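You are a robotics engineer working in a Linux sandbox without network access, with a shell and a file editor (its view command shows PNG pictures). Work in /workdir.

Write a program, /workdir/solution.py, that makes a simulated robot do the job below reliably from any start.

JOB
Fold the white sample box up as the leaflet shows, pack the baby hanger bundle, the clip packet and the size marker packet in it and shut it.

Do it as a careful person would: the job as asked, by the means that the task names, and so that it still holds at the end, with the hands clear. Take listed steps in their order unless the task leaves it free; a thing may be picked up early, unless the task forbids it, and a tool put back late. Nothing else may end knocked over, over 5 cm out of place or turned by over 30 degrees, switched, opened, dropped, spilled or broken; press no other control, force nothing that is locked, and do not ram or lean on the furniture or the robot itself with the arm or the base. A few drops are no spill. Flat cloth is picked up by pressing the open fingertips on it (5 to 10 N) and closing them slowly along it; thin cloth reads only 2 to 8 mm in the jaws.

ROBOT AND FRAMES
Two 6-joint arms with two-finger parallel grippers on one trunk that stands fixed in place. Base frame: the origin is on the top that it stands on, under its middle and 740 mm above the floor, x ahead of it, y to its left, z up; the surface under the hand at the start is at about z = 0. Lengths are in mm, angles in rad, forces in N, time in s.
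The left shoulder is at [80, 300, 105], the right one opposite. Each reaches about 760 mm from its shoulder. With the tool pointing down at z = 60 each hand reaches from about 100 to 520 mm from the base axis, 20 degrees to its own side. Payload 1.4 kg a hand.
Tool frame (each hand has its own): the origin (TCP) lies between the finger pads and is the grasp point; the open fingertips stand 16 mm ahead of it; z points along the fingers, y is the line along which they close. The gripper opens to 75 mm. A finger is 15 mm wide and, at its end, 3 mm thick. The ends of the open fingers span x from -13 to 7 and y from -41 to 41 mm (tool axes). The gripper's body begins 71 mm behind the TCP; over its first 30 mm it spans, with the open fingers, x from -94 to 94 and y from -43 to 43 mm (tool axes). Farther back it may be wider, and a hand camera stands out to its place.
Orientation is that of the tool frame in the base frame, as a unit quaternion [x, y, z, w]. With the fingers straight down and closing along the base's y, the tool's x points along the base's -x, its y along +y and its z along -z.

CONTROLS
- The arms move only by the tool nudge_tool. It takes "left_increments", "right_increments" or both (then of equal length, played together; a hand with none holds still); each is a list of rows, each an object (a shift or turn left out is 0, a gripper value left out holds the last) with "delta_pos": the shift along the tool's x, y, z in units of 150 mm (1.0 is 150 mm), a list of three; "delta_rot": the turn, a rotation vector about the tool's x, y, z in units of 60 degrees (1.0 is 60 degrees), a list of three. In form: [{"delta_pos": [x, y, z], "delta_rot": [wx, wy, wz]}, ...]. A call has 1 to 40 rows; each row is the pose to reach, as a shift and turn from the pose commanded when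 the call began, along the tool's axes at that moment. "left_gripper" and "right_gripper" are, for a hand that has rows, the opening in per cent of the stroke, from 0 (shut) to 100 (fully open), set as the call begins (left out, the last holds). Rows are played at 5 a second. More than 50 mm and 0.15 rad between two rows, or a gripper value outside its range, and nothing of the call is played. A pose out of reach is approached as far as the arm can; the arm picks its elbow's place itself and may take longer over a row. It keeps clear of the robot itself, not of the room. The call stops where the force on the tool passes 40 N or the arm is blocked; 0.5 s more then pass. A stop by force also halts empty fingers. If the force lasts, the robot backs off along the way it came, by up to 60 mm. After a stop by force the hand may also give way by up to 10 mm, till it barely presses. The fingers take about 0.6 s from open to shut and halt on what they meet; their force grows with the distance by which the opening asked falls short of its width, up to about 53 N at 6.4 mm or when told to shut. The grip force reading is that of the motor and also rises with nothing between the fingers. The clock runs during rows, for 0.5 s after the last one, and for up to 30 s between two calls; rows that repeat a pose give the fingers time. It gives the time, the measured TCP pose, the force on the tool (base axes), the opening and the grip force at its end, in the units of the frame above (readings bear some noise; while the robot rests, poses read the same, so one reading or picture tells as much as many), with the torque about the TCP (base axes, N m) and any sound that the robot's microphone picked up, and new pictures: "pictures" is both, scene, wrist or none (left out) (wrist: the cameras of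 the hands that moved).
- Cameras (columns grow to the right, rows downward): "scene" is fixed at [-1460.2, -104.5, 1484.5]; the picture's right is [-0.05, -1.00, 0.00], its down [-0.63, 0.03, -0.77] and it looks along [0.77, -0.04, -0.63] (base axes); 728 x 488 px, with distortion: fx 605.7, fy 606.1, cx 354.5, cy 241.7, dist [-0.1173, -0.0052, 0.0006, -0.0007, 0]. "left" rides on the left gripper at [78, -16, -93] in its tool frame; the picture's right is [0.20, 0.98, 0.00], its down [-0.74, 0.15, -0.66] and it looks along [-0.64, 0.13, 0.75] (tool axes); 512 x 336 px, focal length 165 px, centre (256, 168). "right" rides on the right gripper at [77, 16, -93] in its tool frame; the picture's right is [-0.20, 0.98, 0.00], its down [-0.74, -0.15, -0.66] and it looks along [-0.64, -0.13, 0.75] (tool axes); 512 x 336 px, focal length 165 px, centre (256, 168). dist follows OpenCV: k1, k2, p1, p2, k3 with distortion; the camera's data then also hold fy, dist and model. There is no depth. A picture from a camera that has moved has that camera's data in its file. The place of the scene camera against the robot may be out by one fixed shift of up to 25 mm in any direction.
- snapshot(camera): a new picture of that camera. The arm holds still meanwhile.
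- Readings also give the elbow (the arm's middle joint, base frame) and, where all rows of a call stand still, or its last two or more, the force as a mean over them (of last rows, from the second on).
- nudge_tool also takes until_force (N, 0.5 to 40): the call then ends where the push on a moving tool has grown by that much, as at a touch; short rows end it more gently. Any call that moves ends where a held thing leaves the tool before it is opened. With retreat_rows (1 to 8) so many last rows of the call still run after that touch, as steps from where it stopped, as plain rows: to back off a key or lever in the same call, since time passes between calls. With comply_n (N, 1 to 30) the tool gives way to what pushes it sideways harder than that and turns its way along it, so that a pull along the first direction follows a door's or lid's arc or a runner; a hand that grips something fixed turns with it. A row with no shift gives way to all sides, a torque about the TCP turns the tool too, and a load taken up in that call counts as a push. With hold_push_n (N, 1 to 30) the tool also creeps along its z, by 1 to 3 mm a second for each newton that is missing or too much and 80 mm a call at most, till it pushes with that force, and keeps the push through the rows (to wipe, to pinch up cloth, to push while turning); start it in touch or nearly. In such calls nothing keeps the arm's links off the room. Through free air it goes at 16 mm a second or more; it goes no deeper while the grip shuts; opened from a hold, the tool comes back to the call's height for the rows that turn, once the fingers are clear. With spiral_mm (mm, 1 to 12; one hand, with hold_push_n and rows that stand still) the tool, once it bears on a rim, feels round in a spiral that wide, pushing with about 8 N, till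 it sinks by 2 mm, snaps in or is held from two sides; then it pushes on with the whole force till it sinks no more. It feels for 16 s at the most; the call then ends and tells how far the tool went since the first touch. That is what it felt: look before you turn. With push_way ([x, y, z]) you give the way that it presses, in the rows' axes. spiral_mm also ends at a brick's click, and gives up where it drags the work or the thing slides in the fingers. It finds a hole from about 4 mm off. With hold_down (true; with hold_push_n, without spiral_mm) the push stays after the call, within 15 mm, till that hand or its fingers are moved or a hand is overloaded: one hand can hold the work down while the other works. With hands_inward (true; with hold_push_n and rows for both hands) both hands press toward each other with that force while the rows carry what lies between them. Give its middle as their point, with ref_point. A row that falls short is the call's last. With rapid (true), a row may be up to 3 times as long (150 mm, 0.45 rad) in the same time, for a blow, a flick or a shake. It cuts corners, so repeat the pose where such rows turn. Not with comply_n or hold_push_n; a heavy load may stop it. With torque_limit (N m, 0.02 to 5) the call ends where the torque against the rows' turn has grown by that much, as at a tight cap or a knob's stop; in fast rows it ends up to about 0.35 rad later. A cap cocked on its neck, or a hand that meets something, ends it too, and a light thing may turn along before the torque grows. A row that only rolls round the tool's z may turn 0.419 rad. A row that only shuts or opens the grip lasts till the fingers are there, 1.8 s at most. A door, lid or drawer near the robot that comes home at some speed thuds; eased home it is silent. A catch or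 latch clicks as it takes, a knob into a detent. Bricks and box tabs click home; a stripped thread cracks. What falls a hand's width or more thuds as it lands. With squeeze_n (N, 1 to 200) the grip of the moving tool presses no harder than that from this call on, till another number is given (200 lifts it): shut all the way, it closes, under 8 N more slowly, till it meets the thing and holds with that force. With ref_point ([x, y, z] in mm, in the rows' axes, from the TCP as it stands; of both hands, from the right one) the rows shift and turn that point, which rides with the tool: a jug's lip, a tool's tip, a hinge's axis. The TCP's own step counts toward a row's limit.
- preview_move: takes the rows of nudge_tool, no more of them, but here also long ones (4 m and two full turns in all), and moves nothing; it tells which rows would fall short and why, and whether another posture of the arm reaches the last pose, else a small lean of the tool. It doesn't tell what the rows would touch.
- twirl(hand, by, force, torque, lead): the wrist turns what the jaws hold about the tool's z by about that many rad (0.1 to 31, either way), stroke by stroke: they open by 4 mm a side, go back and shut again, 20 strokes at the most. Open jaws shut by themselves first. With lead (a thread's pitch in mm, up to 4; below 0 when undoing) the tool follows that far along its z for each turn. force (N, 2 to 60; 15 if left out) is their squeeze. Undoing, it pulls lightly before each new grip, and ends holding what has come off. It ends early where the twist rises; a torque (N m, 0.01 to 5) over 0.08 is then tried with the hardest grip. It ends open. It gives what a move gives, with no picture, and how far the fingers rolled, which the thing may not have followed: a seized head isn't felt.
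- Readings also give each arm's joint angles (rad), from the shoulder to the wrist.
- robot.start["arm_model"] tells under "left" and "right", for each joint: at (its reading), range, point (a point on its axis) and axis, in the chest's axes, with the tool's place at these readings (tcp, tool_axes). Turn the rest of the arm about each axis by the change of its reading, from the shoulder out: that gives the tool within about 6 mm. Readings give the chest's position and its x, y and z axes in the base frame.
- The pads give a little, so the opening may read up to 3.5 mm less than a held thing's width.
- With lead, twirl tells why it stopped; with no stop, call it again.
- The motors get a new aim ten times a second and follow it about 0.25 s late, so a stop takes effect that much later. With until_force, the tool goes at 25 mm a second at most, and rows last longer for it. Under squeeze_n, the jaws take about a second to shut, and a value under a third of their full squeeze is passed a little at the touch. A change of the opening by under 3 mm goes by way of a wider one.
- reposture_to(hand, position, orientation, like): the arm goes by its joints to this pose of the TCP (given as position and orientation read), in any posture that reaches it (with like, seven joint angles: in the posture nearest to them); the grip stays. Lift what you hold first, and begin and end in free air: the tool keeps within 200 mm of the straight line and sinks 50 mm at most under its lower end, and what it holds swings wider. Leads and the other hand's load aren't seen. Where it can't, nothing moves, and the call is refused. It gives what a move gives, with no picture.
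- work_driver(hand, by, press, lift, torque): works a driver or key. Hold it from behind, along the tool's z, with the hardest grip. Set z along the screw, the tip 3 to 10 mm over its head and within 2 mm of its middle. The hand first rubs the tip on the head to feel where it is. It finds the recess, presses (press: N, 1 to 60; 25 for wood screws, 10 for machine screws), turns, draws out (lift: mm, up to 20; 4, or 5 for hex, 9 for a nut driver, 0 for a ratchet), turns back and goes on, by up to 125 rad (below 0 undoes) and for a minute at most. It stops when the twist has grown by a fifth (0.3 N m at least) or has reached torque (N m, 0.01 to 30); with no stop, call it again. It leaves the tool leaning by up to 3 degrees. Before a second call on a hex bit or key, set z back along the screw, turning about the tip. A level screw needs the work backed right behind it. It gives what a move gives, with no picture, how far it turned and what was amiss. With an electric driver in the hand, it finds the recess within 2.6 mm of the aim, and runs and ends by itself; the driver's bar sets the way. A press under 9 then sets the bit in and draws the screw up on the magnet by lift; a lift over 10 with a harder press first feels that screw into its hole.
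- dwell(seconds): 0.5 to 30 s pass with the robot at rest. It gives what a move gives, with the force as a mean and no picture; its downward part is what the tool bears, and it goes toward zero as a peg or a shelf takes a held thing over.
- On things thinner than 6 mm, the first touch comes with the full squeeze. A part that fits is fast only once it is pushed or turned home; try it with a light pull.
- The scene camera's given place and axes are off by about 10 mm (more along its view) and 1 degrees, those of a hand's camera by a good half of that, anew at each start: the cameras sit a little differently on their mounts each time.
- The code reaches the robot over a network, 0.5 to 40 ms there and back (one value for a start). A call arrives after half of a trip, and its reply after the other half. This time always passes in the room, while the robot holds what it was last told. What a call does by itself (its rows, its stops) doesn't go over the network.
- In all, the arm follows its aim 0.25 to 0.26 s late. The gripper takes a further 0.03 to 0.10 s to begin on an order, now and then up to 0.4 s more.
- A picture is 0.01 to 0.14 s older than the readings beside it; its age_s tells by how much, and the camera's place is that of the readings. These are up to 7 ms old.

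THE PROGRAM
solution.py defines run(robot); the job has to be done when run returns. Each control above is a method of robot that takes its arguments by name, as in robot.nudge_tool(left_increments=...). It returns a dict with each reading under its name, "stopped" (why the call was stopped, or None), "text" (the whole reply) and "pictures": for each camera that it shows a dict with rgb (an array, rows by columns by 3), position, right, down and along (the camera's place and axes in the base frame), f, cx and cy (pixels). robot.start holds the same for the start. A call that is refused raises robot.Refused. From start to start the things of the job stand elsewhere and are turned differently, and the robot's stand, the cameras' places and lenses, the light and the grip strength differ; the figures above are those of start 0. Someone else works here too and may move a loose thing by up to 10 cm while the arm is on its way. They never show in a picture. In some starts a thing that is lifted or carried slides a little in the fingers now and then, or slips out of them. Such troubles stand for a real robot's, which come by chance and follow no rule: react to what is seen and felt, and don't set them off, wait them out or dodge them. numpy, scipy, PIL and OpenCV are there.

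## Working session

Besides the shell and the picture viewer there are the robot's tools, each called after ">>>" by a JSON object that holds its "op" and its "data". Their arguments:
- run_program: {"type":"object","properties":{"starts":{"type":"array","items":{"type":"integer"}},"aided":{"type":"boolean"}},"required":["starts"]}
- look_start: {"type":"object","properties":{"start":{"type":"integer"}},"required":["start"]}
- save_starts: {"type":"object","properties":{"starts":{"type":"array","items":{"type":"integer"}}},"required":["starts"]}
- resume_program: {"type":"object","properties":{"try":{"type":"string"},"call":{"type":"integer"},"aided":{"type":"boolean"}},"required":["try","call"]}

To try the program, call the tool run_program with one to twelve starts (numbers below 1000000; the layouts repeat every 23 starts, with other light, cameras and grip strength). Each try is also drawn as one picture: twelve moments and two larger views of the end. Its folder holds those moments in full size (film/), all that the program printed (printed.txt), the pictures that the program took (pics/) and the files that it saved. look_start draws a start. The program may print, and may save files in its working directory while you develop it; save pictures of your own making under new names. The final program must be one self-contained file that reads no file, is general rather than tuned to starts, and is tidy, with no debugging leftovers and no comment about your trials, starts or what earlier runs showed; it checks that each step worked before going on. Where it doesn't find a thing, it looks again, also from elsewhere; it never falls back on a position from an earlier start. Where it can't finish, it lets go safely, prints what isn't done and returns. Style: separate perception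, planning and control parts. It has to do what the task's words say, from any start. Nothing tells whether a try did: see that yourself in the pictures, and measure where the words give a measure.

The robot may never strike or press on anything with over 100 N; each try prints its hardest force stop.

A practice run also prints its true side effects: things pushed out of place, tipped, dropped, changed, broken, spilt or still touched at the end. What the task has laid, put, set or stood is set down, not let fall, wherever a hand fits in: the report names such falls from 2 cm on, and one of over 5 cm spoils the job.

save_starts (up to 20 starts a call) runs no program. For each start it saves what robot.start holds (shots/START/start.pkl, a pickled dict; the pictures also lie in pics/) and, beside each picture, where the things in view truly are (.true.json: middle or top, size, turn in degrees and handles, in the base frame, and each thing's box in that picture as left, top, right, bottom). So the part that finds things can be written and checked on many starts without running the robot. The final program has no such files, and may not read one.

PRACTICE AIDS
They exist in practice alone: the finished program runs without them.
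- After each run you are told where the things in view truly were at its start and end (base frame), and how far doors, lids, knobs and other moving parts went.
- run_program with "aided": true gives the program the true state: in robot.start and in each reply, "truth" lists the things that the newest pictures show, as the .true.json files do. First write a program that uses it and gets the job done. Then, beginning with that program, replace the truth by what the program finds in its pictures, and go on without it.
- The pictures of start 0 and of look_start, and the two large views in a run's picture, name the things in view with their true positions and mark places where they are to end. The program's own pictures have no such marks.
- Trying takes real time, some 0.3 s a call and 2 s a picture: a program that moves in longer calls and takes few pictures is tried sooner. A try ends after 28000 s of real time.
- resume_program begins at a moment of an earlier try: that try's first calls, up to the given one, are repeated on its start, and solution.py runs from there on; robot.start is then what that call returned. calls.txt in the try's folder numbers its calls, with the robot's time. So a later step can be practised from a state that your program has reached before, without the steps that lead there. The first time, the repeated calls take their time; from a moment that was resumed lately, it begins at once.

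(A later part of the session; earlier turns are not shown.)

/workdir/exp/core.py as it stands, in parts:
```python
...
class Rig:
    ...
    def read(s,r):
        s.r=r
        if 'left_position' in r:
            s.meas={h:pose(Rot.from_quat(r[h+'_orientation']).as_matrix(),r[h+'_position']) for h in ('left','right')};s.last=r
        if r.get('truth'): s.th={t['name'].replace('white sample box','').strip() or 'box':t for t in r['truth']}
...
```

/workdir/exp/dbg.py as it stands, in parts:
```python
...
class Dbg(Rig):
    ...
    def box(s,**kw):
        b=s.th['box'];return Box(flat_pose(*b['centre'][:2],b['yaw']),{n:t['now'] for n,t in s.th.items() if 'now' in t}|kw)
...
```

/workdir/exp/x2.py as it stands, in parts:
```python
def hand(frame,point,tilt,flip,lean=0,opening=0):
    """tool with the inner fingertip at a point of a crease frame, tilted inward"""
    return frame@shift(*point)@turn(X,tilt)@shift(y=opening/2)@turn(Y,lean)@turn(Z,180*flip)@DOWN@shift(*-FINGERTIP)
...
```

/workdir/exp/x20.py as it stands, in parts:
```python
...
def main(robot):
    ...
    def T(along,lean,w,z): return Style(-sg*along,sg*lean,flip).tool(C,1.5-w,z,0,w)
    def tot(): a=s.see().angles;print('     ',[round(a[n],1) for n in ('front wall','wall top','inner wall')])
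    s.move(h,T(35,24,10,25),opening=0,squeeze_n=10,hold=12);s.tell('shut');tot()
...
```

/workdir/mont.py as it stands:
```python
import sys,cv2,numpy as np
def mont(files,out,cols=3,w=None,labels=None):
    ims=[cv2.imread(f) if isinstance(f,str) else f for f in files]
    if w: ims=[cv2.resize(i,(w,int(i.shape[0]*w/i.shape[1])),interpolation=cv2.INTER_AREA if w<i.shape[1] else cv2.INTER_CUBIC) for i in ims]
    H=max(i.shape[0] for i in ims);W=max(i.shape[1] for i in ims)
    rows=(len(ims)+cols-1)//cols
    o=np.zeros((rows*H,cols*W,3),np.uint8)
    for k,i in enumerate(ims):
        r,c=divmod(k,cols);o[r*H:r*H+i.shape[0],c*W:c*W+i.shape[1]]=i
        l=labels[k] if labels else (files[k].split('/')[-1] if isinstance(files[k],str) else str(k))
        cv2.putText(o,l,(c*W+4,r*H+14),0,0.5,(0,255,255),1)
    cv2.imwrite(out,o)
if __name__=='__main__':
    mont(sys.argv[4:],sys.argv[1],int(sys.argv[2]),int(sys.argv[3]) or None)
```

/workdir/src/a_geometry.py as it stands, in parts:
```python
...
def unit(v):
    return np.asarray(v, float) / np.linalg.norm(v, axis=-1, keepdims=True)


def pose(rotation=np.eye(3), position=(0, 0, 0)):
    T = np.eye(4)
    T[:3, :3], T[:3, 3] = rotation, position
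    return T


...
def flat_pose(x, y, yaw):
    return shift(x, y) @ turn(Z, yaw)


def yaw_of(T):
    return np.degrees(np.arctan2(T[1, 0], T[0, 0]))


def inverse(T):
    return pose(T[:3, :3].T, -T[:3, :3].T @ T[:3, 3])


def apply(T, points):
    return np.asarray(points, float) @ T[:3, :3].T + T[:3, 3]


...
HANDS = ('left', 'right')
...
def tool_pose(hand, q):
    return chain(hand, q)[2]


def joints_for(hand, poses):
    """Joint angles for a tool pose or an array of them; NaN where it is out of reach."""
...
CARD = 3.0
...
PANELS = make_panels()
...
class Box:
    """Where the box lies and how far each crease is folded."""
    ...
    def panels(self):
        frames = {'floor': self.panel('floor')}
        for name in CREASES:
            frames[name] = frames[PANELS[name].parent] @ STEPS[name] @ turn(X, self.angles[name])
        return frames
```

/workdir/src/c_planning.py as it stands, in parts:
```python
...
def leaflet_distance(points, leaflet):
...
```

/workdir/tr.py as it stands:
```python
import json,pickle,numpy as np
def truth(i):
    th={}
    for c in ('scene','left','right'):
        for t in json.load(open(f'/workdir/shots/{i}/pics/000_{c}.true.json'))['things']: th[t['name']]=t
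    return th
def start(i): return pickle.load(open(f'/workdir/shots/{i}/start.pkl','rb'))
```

View /workdir/v/a.png

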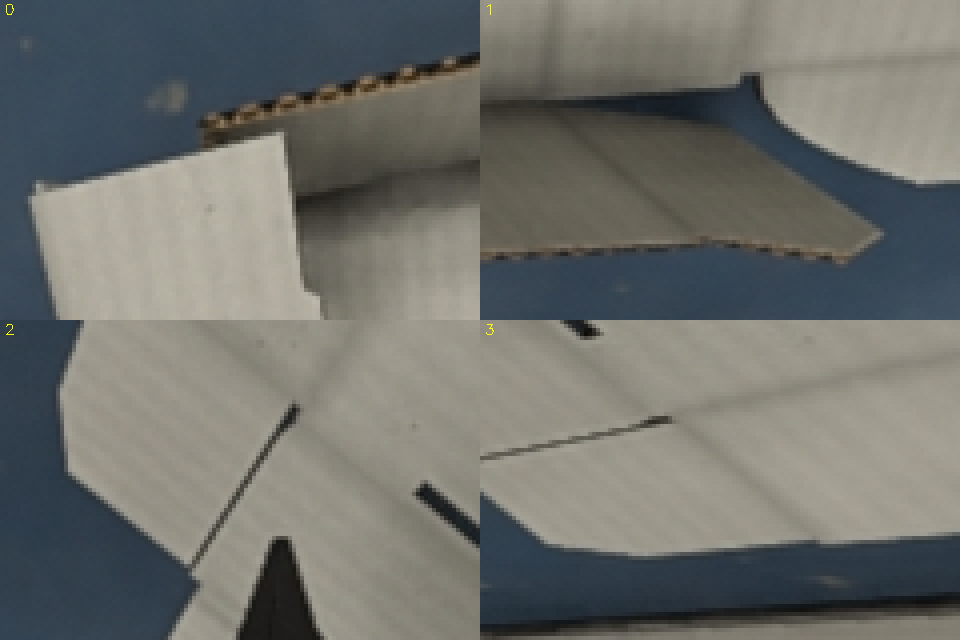

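View /workdir/v/b.png

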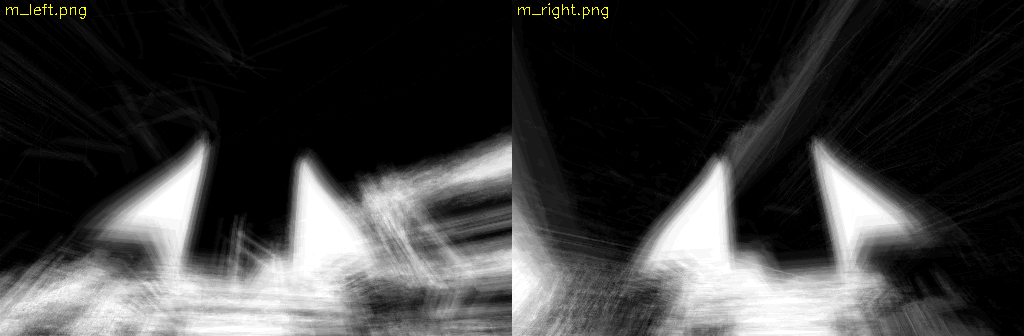

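```bash
cd /workdir; cat > src/b_perception.py <<'E'


# ======================================================================================
# Perception: pictures and the calibration of the hands' cameras
# ======================================================================================

FINGER_CORNERS = np.array([(x, y, z) for x, z, thick in ((-7, 16, 3), (7, 8, 3), (7, -55, 24), (-90, -67, 24))
                           for y in (0, thick)], float)
# Expected size of the errors: joint offsets (degrees), then the camera mount's turn (degrees) and shift (mm).
CALIBRATION_SPREAD = np.array([1.5] * 3 + [2.0] * 3 + [0.6] * 3 + [3.0] * 3)


def small_motion(values):
    return pose(cv2.Rodrigues(np.radians(values[:3]))[0], values[3:6])


class View:
    """A picture with its camera; for a hand's camera also the joint angles that were read."""

    def __init__(self, picture, hand=None, joints=None, opening=0.0):
        self.hand, self.joints = hand, joints
        self.rgb = picture['rgb'].astype(np.float32)
        self.size = np.array(self.rgb.shape[1::-1])
        self.focal = np.array([picture['f'], picture.get('fy', picture['f'])])
        self.centre = np.array([picture['cx'], picture['cy']]) - 0.5
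        self.radial = np.array(picture.get('dist', np.zeros(2)))[:2]
        axes = np.stack([picture['right'], picture['down'], picture['along']], 1)
        self.given = pose(Rotation.from_matrix(axes).as_matrix(), picture['position'])
        self.free = np.ones(self.rgb.shape[:2], np.uint8)
        self.screens = np.zeros((0, 4))
        if hand:
            self.mount = inverse(tool_pose(hand, joints)) @ self.given
            self.hide_gripper(opening)
        self.off_table = self.rgb[..., 0] - 0.45 * self.rgb[..., 2]

    def hide_gripper(self, opening):
        for side in (1, -1):
            pixels = self.project(self.mount, (FINGER_CORNERS + (0, opening / 2, 0)) * (1, side, 1))[0]
            cv2.fillConvexPoly(self.free, cv2.convexHull(pixels.astype(np.int32)), 0)
        cv2.rectangle(self.free, (110, 262), (402, 336), 0, -1)
        self.free = cv2.erode(self.free, cv2.getStructuringElement(cv2.MORPH_ELLIPSE, (27, 27)))

    def camera(self, errors):
        """The true pose of the camera, given the errors of each hand."""
        if not self.hand:
            return self.given
        error = errors[self.hand]
        return tool_pose(self.hand, self.joints + np.radians(error[:6])) @ self.mount @ small_motion(error[6:])

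    def project(self, camera, points):
        local = (points - camera[:3, 3]) @ camera[:3, :3]
        flat = local[..., :2] / np.maximum(local[..., 2:], 1.0)
        if self.radial.any():
            squared = np.minimum((flat ** 2).sum(-1, keepdims=True), 1.0)
            flat = flat * (1 + self.radial[0] * squared + self.radial[1] * squared ** 2)
        return flat * self.focal + self.centre, local[..., 2]

    def rays(self, camera, pixels):
        flat = seen = (np.asarray(pixels, float) - self.centre) / self.focal
        for _ in range(5 if self.radial.any() else 0):
            squared = (flat ** 2).sum(-1, keepdims=True)
            flat = seen / (1 + self.radial[0] * squared + self.radial[1] * squared ** 2)
        return unit(np.concatenate([flat, np.ones_like(flat[..., :1])], -1)) @ camera[:3, :3].T

    def usable(self, pixels, depth, border=6):
        inside = (depth > 15) & (pixels > border).all(-1) & (pixels < self.size - 1 - border).all(-1)
        index = np.where(inside[..., None], pixels, 0).astype(int)
        return inside & (self.free[index[..., 1], index[..., 0]] > 0)

    def screened(self, camera, rays):
        """Which rays meet a part of the robot."""
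        offsets = self.screens[:, :3] - camera[:3, 3]
        along = rays @ offsets.T
        return ((along > 0) & ((offsets ** 2).sum(1) - along ** 2 < self.screens[:, 3] ** 2)).any(-1)


def sample(image, pixels):
    flat = pixels.reshape(len(pixels), -1, 2).astype(np.float32)
    values = cv2.remap(image, flat, None, cv2.INTER_LINEAR, borderMode=cv2.BORDER_REPLICATE)
    return values.reshape(pixels.shape[:-1] + image.shape[2:])


# ======================================================================================
# Perception: the edges of the box
# ======================================================================================

PANEL_NAMES = list(PANELS)


def panel_edges(name):
    """Start, end and outward normal of each edge of a panel, in its crease frame."""
    starts = PANELS[name].outline
    ends = np.roll(starts, -1, 0)
    normals = unit(np.cross(ends - starts, Z))
    return starts, ends, normals * np.sign(((starts - starts.mean(0)) * normals).sum(1))[:, None]


def make_edge_marks(spacing=5.0):
    """Points along the panels' edges: panel, point, outward normal, and whether the flutes show there."""
    marks = []
    flat = Box(np.eye(4)).panels()
    for index, name in enumerate(PANEL_NAMES):
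        for start, end, normal in zip(*panel_edges(name)):
            count = int(np.linalg.norm(end - start) / spacing)
            for share in (np.arange(1, count) / max(count, 1)):
                point = start + share * (end - start)
                beyond = apply(flat[name], point + 0.6 * normal)[None]
                crease = any(panel_holds(other, apply(inverse(flat[other]), beyond))[0] for other in PANELS)
                if not (name == 'inner wall' and 40 < abs(point[0]) < 85 and normal[1] > 0.9):
                    fluted = not crease and abs(flat[name][0, :3] @ normal) > 0.8
                    marks.append((index, *point, *normal, fluted))
    marks = np.array(marks)
    return marks[:, 0].astype(int), marks[:, 1:4], marks[:, 4:7], marks[:, 7] > 0


def panel_planes(name):
    starts, _, normals = panel_edges(name)
    return np.vstack([normals, Z, -Z]), np.r_[(starts * normals).sum(1), CARD / 2, CARD / 2]


PANEL_PLANES = {name: panel_planes(name) for name in PANELS}


def panel_holds(name, points):
    normals, limits = PANEL_PLANES[name]
    return (points @ normals.T <= limits).all(-1)


MARK_PANEL, MARK_POINT, MARK_NORMAL, MARK_FLUTED = make_edge_marks()


def panel_depths(frames, origin, rays):
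    """How far each ray goes till it meets each panel."""
    depths = []
    for name, frame in zip(PANEL_NAMES, frames):
        normals, limits = PANEL_PLANES[name]
        normals = normals @ frame[:3, :3].T
        slopes = rays @ normals.T
        reach = (limits - normals @ (origin - frame[:3, 3])) / np.where(slopes == 0, 1e-9, slopes)
        enter = np.where(slopes < 0, reach, 0).max(1)
        depths.append(np.where(enter < np.where(slopes >= 0, reach, np.inf).min(1), enter, np.inf))
    return np.stack(depths, 1)


def panel_frames(box):
    frames = box.panels()
    return np.array([frames[name] for name in PANEL_NAMES])


def placed(frames, panels, points):
    return np.einsum('nij,nj->ni', frames[panels, :3, :3], points) + frames[panels, :3, 3]


class Edges:
    """The edges of the box that a view should show: outlines against the table, and fluted rims on card."""

    def __init__(self, view, camera, frames, leaflet=None, panels=None):
        marks = np.arange(len(MARK_PANEL)) if panels is None else np.flatnonzero(np.isin(MARK_PANEL, panels))
        middles = placed(frames, MARK_PANEL[marks], MARK_POINT[marks])
        pixels, depth = view.project(camera, middles)
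        keep = view.usable(pixels, depth)
        marks, middles, pixels, depth = marks[keep], middles[keep], pixels[keep], depth[keep]
        panel, axes, eye = MARK_PANEL[marks], frames[MARK_PANEL[marks], :3, :3], camera[:3, 3]
        outward, face = np.einsum('nij,nj->ni', axes, MARK_NORMAL[marks]), axes[:, :, 2]
        tangent = view.project(camera, middles + np.cross(outward, face))[0] - pixels
        normal = unit(tangent[:, ::-1] * (1, -1) + 1e-9)

        def across(step):
            return ((view.project(camera, middles + step)[0] - pixels) * normal).sum(1)

        normal *= np.where(across(outward) < 0, -1, 1)[:, None]
        half = across(face * CARD / 2)
        rim = np.abs(half)[:, None]
        rays = view.rays(camera, pixels)
        distance = np.linalg.norm(middles - eye, axis=1)
        front = panel_depths(frames, eye, rays)
        front[np.arange(len(marks)), panel] = np.inf
        behind = panel_depths(frames, eye, view.rays(camera, pixels + (rim + 3) * normal)).min(1)
        clear = (front.min(1) > distance - 4) & ~view.screened(camera, rays)
        outline = np.isinf(behind) & (across(20 * outward) + 2 * rim[:, 0] > 3)
        if leaflet is not None:
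            beyond = middles[:, None] + rays[:, None] * np.arange(0, 400, 25)[:, None]
            outline &= ((leaflet_distance(beyond, leaflet) > 20) | (beyond[..., 2] < -20)).all(1)
        fluted = (~np.isinf(behind) & (behind > distance + 8) & MARK_FLUTED[marks] & (rim[:, 0] > 0.6)
                  & ((outward * rays).sum(1) < -0.3))
        keep = clear & (outline | fluted)
        shifts = np.where(outline, np.sign(half) * CARD / 2, 0)
        self.view, self.panel, self.outline = view, panel[keep], outline[keep]
        self.points = (MARK_POINT[marks] + shifts[:, None] * Z)[keep]
        self.pixels = (pixels + (rim * normal) * outline[:, None])[keep]
        self.normals, self.rim, self.scale = normal[keep], rim[keep], view.focal[0] / depth[keep]

    def profiles(self, reach):
        """How much the picture looks like each edge, at steps across it."""
        steps = np.arange(-reach, reach + 0.01, 0.25)

        def along(image, offset):
            return sample(image, self.pixels[:, None] + (steps + offset)[..., None] * self.normals[:, None])

        card, blue = self.view.off_table, np.ascontiguousarray(self.view.rgb[..., 2])
        inner, outer = along(card, -1.5), along(card, 1.5)
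        contrast = (inner - outer) / (np.abs(inner) + np.abs(outer) + 14)
        slope = along(card, -0.75) - along(card, 0.75)
        dark = along(blue, -self.rim / 2) + along(blue, self.rim / 2)
        flank = 2 * np.minimum(along(blue, -self.rim - 2), along(blue, self.rim + 2))
        ridge = 1.6 * (flank - dark) / (flank + 20)
        outline = self.outline[:, None]
        return steps, np.where(outline, contrast, ridge), np.where(outline, slope, ridge)

    def match(self, reach):
        """Find each edge within a reach (pixels) of where it should be."""
        self.found, self.misses = np.zeros(len(self.panel), bool), np.zeros(len(self.panel))
        if len(self.panel):
            steps, likeness, sharpness = self.profiles(reach + 1)
            best = (likeness * (1 - 0.3 * (steps / (reach + 1)) ** 2)).argmax(1)
            weights = np.where(np.abs(steps - steps[best][:, None]) <= 1.5, np.maximum(sharpness, 0), 0)
            weights = np.maximum(weights - 0.6 * weights.max(1, keepdims=True), 0) + 1e-9
            self.misses = weights @ steps / weights.sum(1)
            self.found = (likeness.max(1) > 0.3) & (np.abs(self.misses) < reach + 0.5)
        self.targets = self.pixels + self.misses[:, None] * self.normals
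        return self

    def residuals(self, camera, frames):
        pixels = self.view.project(camera, placed(frames, self.panel, self.points))[0]
        return ((pixels - self.targets) * self.normals).sum(1)[self.found]


def fit_box(views, box, errors, leaflet, creases=(), hands=(), reaches=(12, 8, 5, 3, 2), place_spread=30.0):
    """Fit the box's place, some creases and, if asked, the errors of some hands to the views."""
    creases = list(creases)
    first = 3 + len(creases)
    start = np.r_[np.zeros(3), [box.angles[name] for name in creases], *[errors[hand] for hand in hands]]
    centre = np.r_[start[:first], np.zeros(12 * len(hands))]
    spread = np.r_[place_spread, place_spread, place_spread / 3, [15.0] * len(creases),
                   *[CALIBRATION_SPREAD for _ in hands]]

    def unpack(x):
        return (Box(box.place @ flat_pose(*x[:3]), box.angles | dict(zip(creases, x[3:first]))),
                errors | {hand: x[first + 12 * k:first + 12 * k + 12] for k, hand in enumerate(hands)})

    def scene(x):
        trial, trial_errors = unpack(x)
        return panel_frames(trial), [view.camera(trial_errors) for view in views]

    def residuals(frames, cameras):
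        return np.concatenate([edges.residuals(camera, frames) for edges, camera in zip(seen, cameras)])

    x = start
    for reach in reaches:
        frames, cameras = scene(x)
        seen = [Edges(view, camera, frames, leaflet).match(reach) for view, camera in zip(views, cameras)]
        values = residuals(frames, cameras)
        slopes = []
        for k, step in enumerate(0.02 * np.eye(len(x))):
            trial, trial_errors = unpack(x + step)
            moved = ((panel_frames(trial), cameras) if k < first else
                     (frames, [view.camera(trial_errors) for view in views]))
            slopes.append((residuals(*moved) - values) / 0.02)
        slopes, step = np.array(slopes).T, np.zeros(len(x))
        for width in np.geomspace(reach / 1.5, max(reach / 5, 0.6), 6):
            weights = 0.25 / (1 + ((values + slopes @ step) / width) ** 2) ** 2
            information = slopes.T @ (slopes * weights[:, None]) + np.diag(spread ** -2.0)
            step = -np.linalg.solve(information, slopes.T @ (values * weights) + (x - centre) / spread ** 2)
        x = x + step
    frames, cameras = scene(x)
    seen = [Edges(view, camera, frames, leaflet).match(2) for view, camera in zip(views, cameras)]
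    return Fit(*unpack(x), seen, dict(zip(['x', 'y', 'yaw'] + creases, np.sqrt(np.diag(np.linalg.inv(information))))))


class Fit:
    """A fitted box, the errors of the hands, how uncertain each value is and how well the pictures agree."""

    def __init__(self, box, errors, seen, doubt):
        self.box, self.errors, self.seen, self.doubt = box, errors, seen, doubt
        self.panel = np.concatenate([edges.panel for edges in seen])
        self.agrees = np.concatenate([edges.found for edges in seen])

    def agreement(self, names=PANEL_NAMES):
        """The share of the expected edge points of these panels that the pictures show."""
        chosen = np.isin(self.panel, [PANEL_NAMES.index(name) for name in names])
        return self.agrees[chosen].sum() / (chosen.sum() + 3)
E
cat > pt.py <<'E'
# perception test helpers
import sys,pickle,time;sys.path.insert(0,'/workdir')
exec(''.join(open(f'/workdir/src/{n}.py').read() for n in ('a_geometry','b_perception','c_planning')))
from mont import mont
np.set_printoptions(suppress=True,precision=1,linewidth=200)
def draw(e):
    im=(e.view.rgb[...,::-1]*np.where(e.view.free>0,1,.6)[...,None]).astype(np.uint8).copy()
    for p,f,o in zip(e.pixels,e.found,e.outline): cv2.circle(im,tuple(p.round().astype(int).tolist()),1,((0,255,0) if o else (255,255,0)) if f else (0,0,255),-1)
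    return im
E
cat > t1.py <<'E'
exec(open('/workdir/pt.py').read())
for run in ('012_start12','012_start13','012_start35'):
    L=pickle.load(open(f'runs/{run}/log.pkl','rb'))[:26];b=L[0]['truth']['box'];B=Box(flat_pose(*b['centre'][:2],b['yaw']))
    V=[View(e['pics']['right'],'right',joints_for('right',e['meas']['right']),e['last']['right_grip_width']) for e in L]
    for VV in (V,V[::2],V[1::2],V[::4]):
        t=time.time();f=fit_box(VV,B.moved(B.place@flat_pose(5,-5,1)),{'right':np.zeros(12)},None,hands=['right'],reaches=(25,18,12,8,5,3,2,2))
        E=inverse(B.place)@f.box.place
        print(run,len(VV),'%.1fs'%(time.time()-t),E[:2,3],round(yaw_of(E),1),f.errors['right'],round(f.agreement(),2),np.median(np.abs(np.concatenate([e.misses[e.found] for e in f.seen]))).round(2),np.mean(np.concatenate([e.misses[e.found] for e in f.seen])).round(2))
mont([draw(e) for e in f.seen[:4]],'v/a.png',2)
E
python3 t1.py
```

```text
012_start12 26 4.0s [ 4.1 -3.6] -0.1 [ 0.  -0.4  1.  -2.4 -0.9  2.9 -0.2  0.1  0.2  2.6  3.5  4. ] 0.95 0.41 -0.01
012_start12 13 2.3s [ 4.8 -3. ] 0.0 [ 0.  -0.4  1.  -2.4 -0.7  2.9 -0.1  0.2  0.2  3.   3.8  3.8] 0.97 0.24 0.0
012_start12 13 2.6s [ 4.4 -5.4] -0.5 [ 0.1 -0.3  0.8 -2.3 -0.9  3.3 -0.1  0.   0.1  3.5  3.9  4.2] 0.92 0.26 -0.01
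012_start12 7 1.3s [ 5.3 -2.1] -0.0 [ 0.  -0.5  0.9 -2.2 -0.6  2.9 -0.3  0.2  0.2  3.   2.   4.7] 0.94 0.23 -0.03
012_start13 26 4.2s [2.6 1.7] 1.0 [ 0.  -0.5  1.2 -0.9  1.4 -0.6  0.2  0.2  0.9 -6.1  2.4  0.2] 0.92 0.43 -0.03
012_start13 13 2.0s [2.8 2.5] 1.1 [ 0.  -0.9  1.2 -0.6  1.6 -1.   0.5  0.1  0.7 -6.   3.9  3.1] 0.9 0.44 0.11
012_start13 13 2.3s [2.5 2.8] 1.1 [ 0.  -0.4  0.6 -0.2  1.4 -0.2  0.3 -0.1  0.4 -3.7  2.2 -0. ] 0.97 0.28 0.08
012_start13 7 1.8s [ 4.  -2.1] 0.7 [ 0.  -0.9  0.9 -0.6  1.6 -0.7 -0.   0.2  0.7 -5.1 -1.5  2.1] 0.87 0.34 0.02
012_start35 26 4.6s [ 3.1 -3.4] -0.2 [ 0.  -0.2  0.9 -2.4 -0.9  3.2 -0.2 -0.1  0.5 -2.2 -1.2  1. ] 0.93 0.4 -0.05
012_start35 13 2.5s [ 3.9 -2.5] -0.1 [ 0.  -0.4  0.8 -2.2 -0.8  3.4 -0.2 -0.1  0.6 -1.9 -1.7  1.7] 0.96 0.27 -0.02
012_start35 13 3.1s [ 3.  -5.5] -0.5 [ 0.1 -0.1  0.6 -2.3 -0.9  3.5 -0.1 -0.2  0.4 -1.7 -0.8  0.8] 0.89 0.24 0.0
012_start35 7 1.1s [ 4.2 -0.9] 0.1 [ 0.  -0.6  1.1 -2.3 -0.6  3.2 -0.3 -0.1  0.4 -1.2 -1.9  1.5] 0.95 0.24 0.0
```

View /workdir/v/a.png

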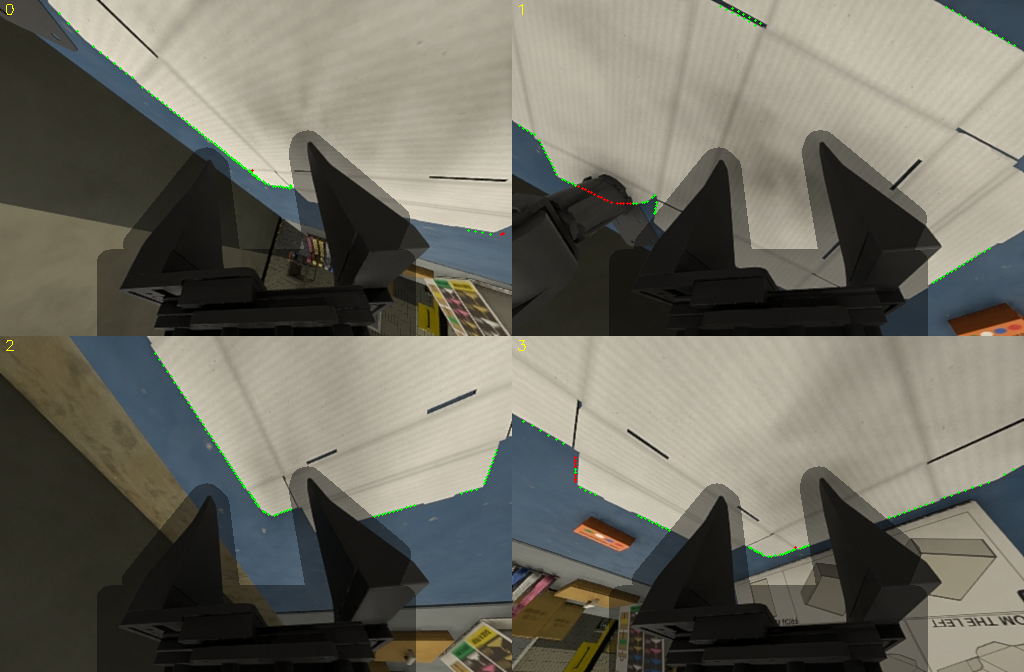

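```bash
cd /workdir; python3 - <<'E'
s=open('src/b_perception.py').read()
s=s.replace("self.hand, self.joints = hand, joints\n","self.hand, self.joints, self.opening = hand, joints, opening\n")
s=s.replace('''

# ======================================================================================
# Perception: the edges of the box''','''

def visible_fingertips(opening):
    return np.array([(SEEN_TIP[0], side * (opening / 2 + SEEN_TIP[1]), SEEN_TIP[2]) for side in (1, -1)])


def find_fingertips(views, zoom=4, half=24):
    """The pixels of the two open fingertips, which are dark in all views of a hand; NaN where unclear."""
    view = views[0]
    brightest = np.max([each.rgb[..., 2] for each in views], 0)
    found = []
    for tip in visible_fingertips(view.opening):
        expected, behind = view.project(view.mount, np.array([tip, tip + (10, 3 * np.sign(tip[1]), -20)]))[0]
        corner = expected.astype(int) - half
        patch = brightest[corner[1]:corner[1] + 2 * half, corner[0]:corner[0] + 2 * half]
        patch = cv2.resize(patch, None, fx=zoom, fy=zoom, interpolation=cv2.INTER_CUBIC)
        dark, bright = np.percentile(patch, (3, 60))
        labels = ndimage.label(patch < (dark + bright) / 2)[0]
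        rows, columns = np.nonzero(labels == np.bincount(labels.ravel(), minlength=2)[1:].argmax() + 1)
        pixels = (np.c_[columns, rows] + 0.5) / zoom - 0.5 + corner
        pixel = np.full(2, np.nan)
        if bright > 1.5 * dark and 60 < len(pixels) / zoom ** 2 < 900:
            way = unit(expected - behind)
            ahead = pixels @ way
            pixel = pixels[ahead > ahead.max() - 2.5].mean(0) + 1.1 * way
        found.append(pixel if np.linalg.norm(pixel - expected) < 18 else np.full(2, np.nan))
    return np.array(found)


# ======================================================================================
# Perception: the edges of the box''')
s=s.replace("# Expected size of the errors","SEEN_TIP = (-6.5, 1.5, 16.0)\n# Expected size of the errors")
open('src/b_perception.py','w').write(s)
E
cat > t2.py <<'E'
exec(open('/workdir/pt.py').read())
from tr import *
for h in HANDS:
    R=[]
    for i in range(40):
        s=start(i);T=pose(Rotation.from_quat(s[h+'_orientation']).as_matrix(),s[h+'_position'])
        v=View(s['pictures'][h],h,joints_for(h,T),s[h+'_grip_width']);p=find_fingertips([v]);R.append(np.r_[(p-v.project(v.mount,visible_fingertips(v.opening))[0]).ravel(),v.opening])
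    R=np.array(R);print(h,np.isnan(R).sum(0),np.nanmedian(R,0),np.nanmean(R,0),np.nanstd(R,0),'sep',np.nanmean(R[:,0]-R[:,2]),np.nanstd(R[:,0]-R[:,2]))
print(v.project(v.mount,visible_fingertips(v.opening))[0])
for run in ('012_start12','012_start13','012_start35'):
    L=pickle.load(open(f'runs/{run}/log.pkl','rb'))[:26];b=L[0]['truth']['box'];B=Box(flat_pose(*b['centre'][:2],b['yaw']))
    V=[View(e['pics']['right'],'right',joints_for('right',e['meas']['right']),e['last']['right_grip_width']) for e in L]
    f=fit_box(V,B,{'right':np.zeros(12)},None,hands=['right'],reaches=(25,18,12,8,5,3,2,2));O=[v for v in V if v.opening>70];v=O[0]
    print(run,len(O),find_fingertips(O).ravel(),find_fingertips(O[:1]).ravel(),v.project(v.mount@small_motion(f.errors['right'][6:]),visible_fingertips(v.opening))[0].ravel())
E
python3 t2.py
```

```text
left [ 0  0 10 10  0] [ 2.5 -5.   0.2 -8.4 75. ] [ 2.6 -5.6  0.5 -8.7 75. ] [5.  4.4 4.5 3.8 0.1] sep 1.2775042685698594 5.310819752053569
right [11 11 21 21  0] [-3.7 -9.4  0.1 -6.1 75. ] [-3.5 -8.2 -0.4 -5.5 75. ] [4.9 5.6 5.4 4.2 0.2] sep -1.6828035265561994 3.505862871088323
[[303.2 152.2]
 [211.6 167. ]]
012_start12 13 [301.2 137.1 205.  158. ] [301.1 136.9   nan   nan] [300.3 146.2 207.4 162. ]
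012_start13 13 [311.1 137.9 217.1 159.9] [311. 138.  nan  nan] [309.1 148.  217.8 164.5]
012_start35 13 [307.3 144.  212.7 164.4] [307.2 143.6   nan   nan] [307.7 152.9 216.4 168.3]
```

```bash
cd /workdir; cat > t2.py <<'E'
exec(open('/workdir/pt.py').read())
D=[]
for run in ('012_start12','012_start13','012_start35'):
    L=pickle.load(open(f'runs/{run}/log.pkl','rb'))[:26];b=L[0]['truth']['box'];B=Box(flat_pose(*b['centre'][:2],b['yaw']))
    V=[View(e['pics']['right'],'right',joints_for('right',e['meas']['right']),e['last']['right_grip_width']) for e in L]
    f=fit_box(V,B,{'right':np.zeros(12)},None,hands=['right'],reaches=(25,18,12,8,5,3,2,2));O=[v for v in V if v.opening>70];v=O[0]
    D.append((v,v.mount@small_motion(f.errors['right'][6:]),find_fingertips(O)));print([round(o.opening,1) for o in O])
def res(x,D): return np.concatenate([(v.project(C,np.array([(x[0],s*(37.5+x[1]),x[2]) for s in (1,-1)]))[0]-p).ravel() for v,C,p in D])
r=least_squares(res,[7,1.5,8],args=(D,));print(r.x,r.fun)
for d in D: r=least_squares(res,[7,1.5,8],args=([d],));print(r.x,r.fun)
im=np.max([o.rgb for o in O],0)[120:200,180:340,::-1].astype(np.uint8);im=cv2.resize(im,None,fx=6,fy=6,interpolation=cv2.INTER_CUBIC)
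for p in D[-1][2]: cv2.circle(im,tuple(((p-(180,120)+.5)*6).astype(int).tolist()),2,(0,0,255),-1)
cv2.imwrite('v/a.png',im)
E
python3 t2.py
```

```text
[74.9, 74.5, 74.5, 74.9, 74.9, 75.1, 75.1, 75.1, 75.1, 74.7, 74.7, 74.8, 74.8]
[74.9, 74.9, 74.9, 74.8, 74.8, 74.9, 74.9, 74.4, 74.4, 75.0, 75.0, 75.0, 75.0]
[74.6, 75.1, 75.1, 74.6, 74.6, 74.9, 74.9, 74.9, 74.9, 74.6, 74.6, 74.9, 74.9]
[-2.7  3.3 20.5] [ 0.1  1.6 -0.3 -2.3 -1.   2.7 -2.  -1.5  1.6  1.5  0.8 -2.2]
[-2.9  3.4 20.3] [ 0.3  1.8 -0.4 -2. ]
[-13.8   9.   37.3] [ 0.4  2.  -0.4 -2.2]
[ 3.1  0.5 12.5] [ 0.3  1.8 -0.3 -2. ]
```

View /workdir/v/a.png

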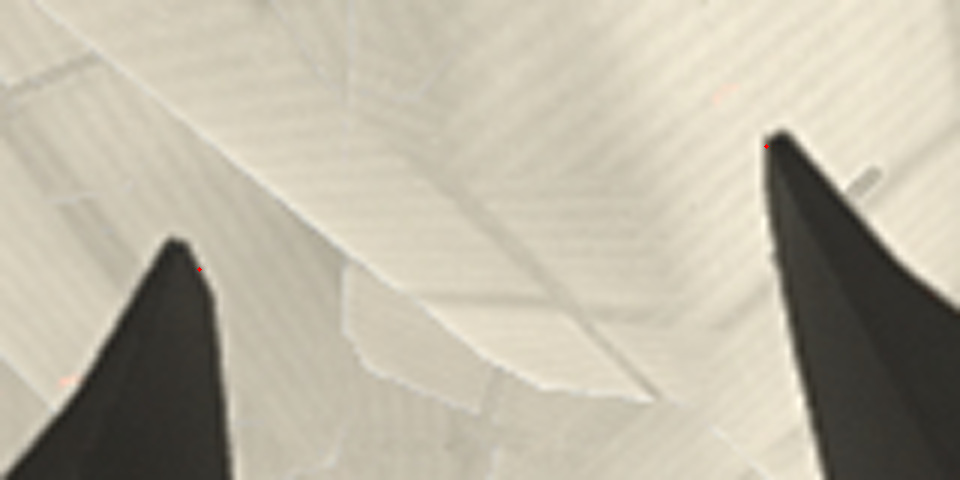

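```bash
cd /workdir; ls; ls src exp; wc -l src/* exp/*
```

```text
__pycache__
a1.py
a2.py
a3.py
a4.py
a5.py
a6.py
a7.py
a8.py
exp
lay.py
mk.sh
mont.py
pics
pt.py
pv.py
runs
shots
solution.py
src
start0
t1.py
t2.py
topv.py
tr.py
v
x.sh
exp:
core.py
dbg.py
e1.py
e2.py
e3.py
fake.py
lib.py
x1.py
x10.py
x11.py
x12.py
x13.py
x14.py
x15.py
x16.py
x17.py
x18.py
x19.py
x2.py
x20.py
x3.py
x4.py
x5.py
x6.py
x7.py
x8.py
x9.py

src:
a_geometry.py
b_perception.py
c_planning.py
d_control.py
  248 src/a_geometry.py
  309 src/b_perception.py
  169 src/c_planning.py
  131 src/d_control.py
  111 exp/core.py
   43 exp/dbg.py
   23 exp/e1.py
   12 exp/e2.py
   17 exp/e3.py
   31 exp/fake.py
  161 exp/lib.py
   40 exp/x1.py
   13 exp/x10.py
   18 exp/x11.py
    4 exp/x12.py
    4 exp/x13.py
    4 exp/x14.py
    4 exp/x15.py
    7 exp/x16.py
    9 exp/x17.py
   16 exp/x18.py
   15 exp/x19.py
   39 exp/x2.py
   12 exp/x20.py
   11 exp/x3.py
   14 exp/x4.py
    6 exp/x5.py
   17 exp/x6.py
    8 exp/x7.py
    9 exp/x8.py
    3 exp/x9.py
 1508 total
```

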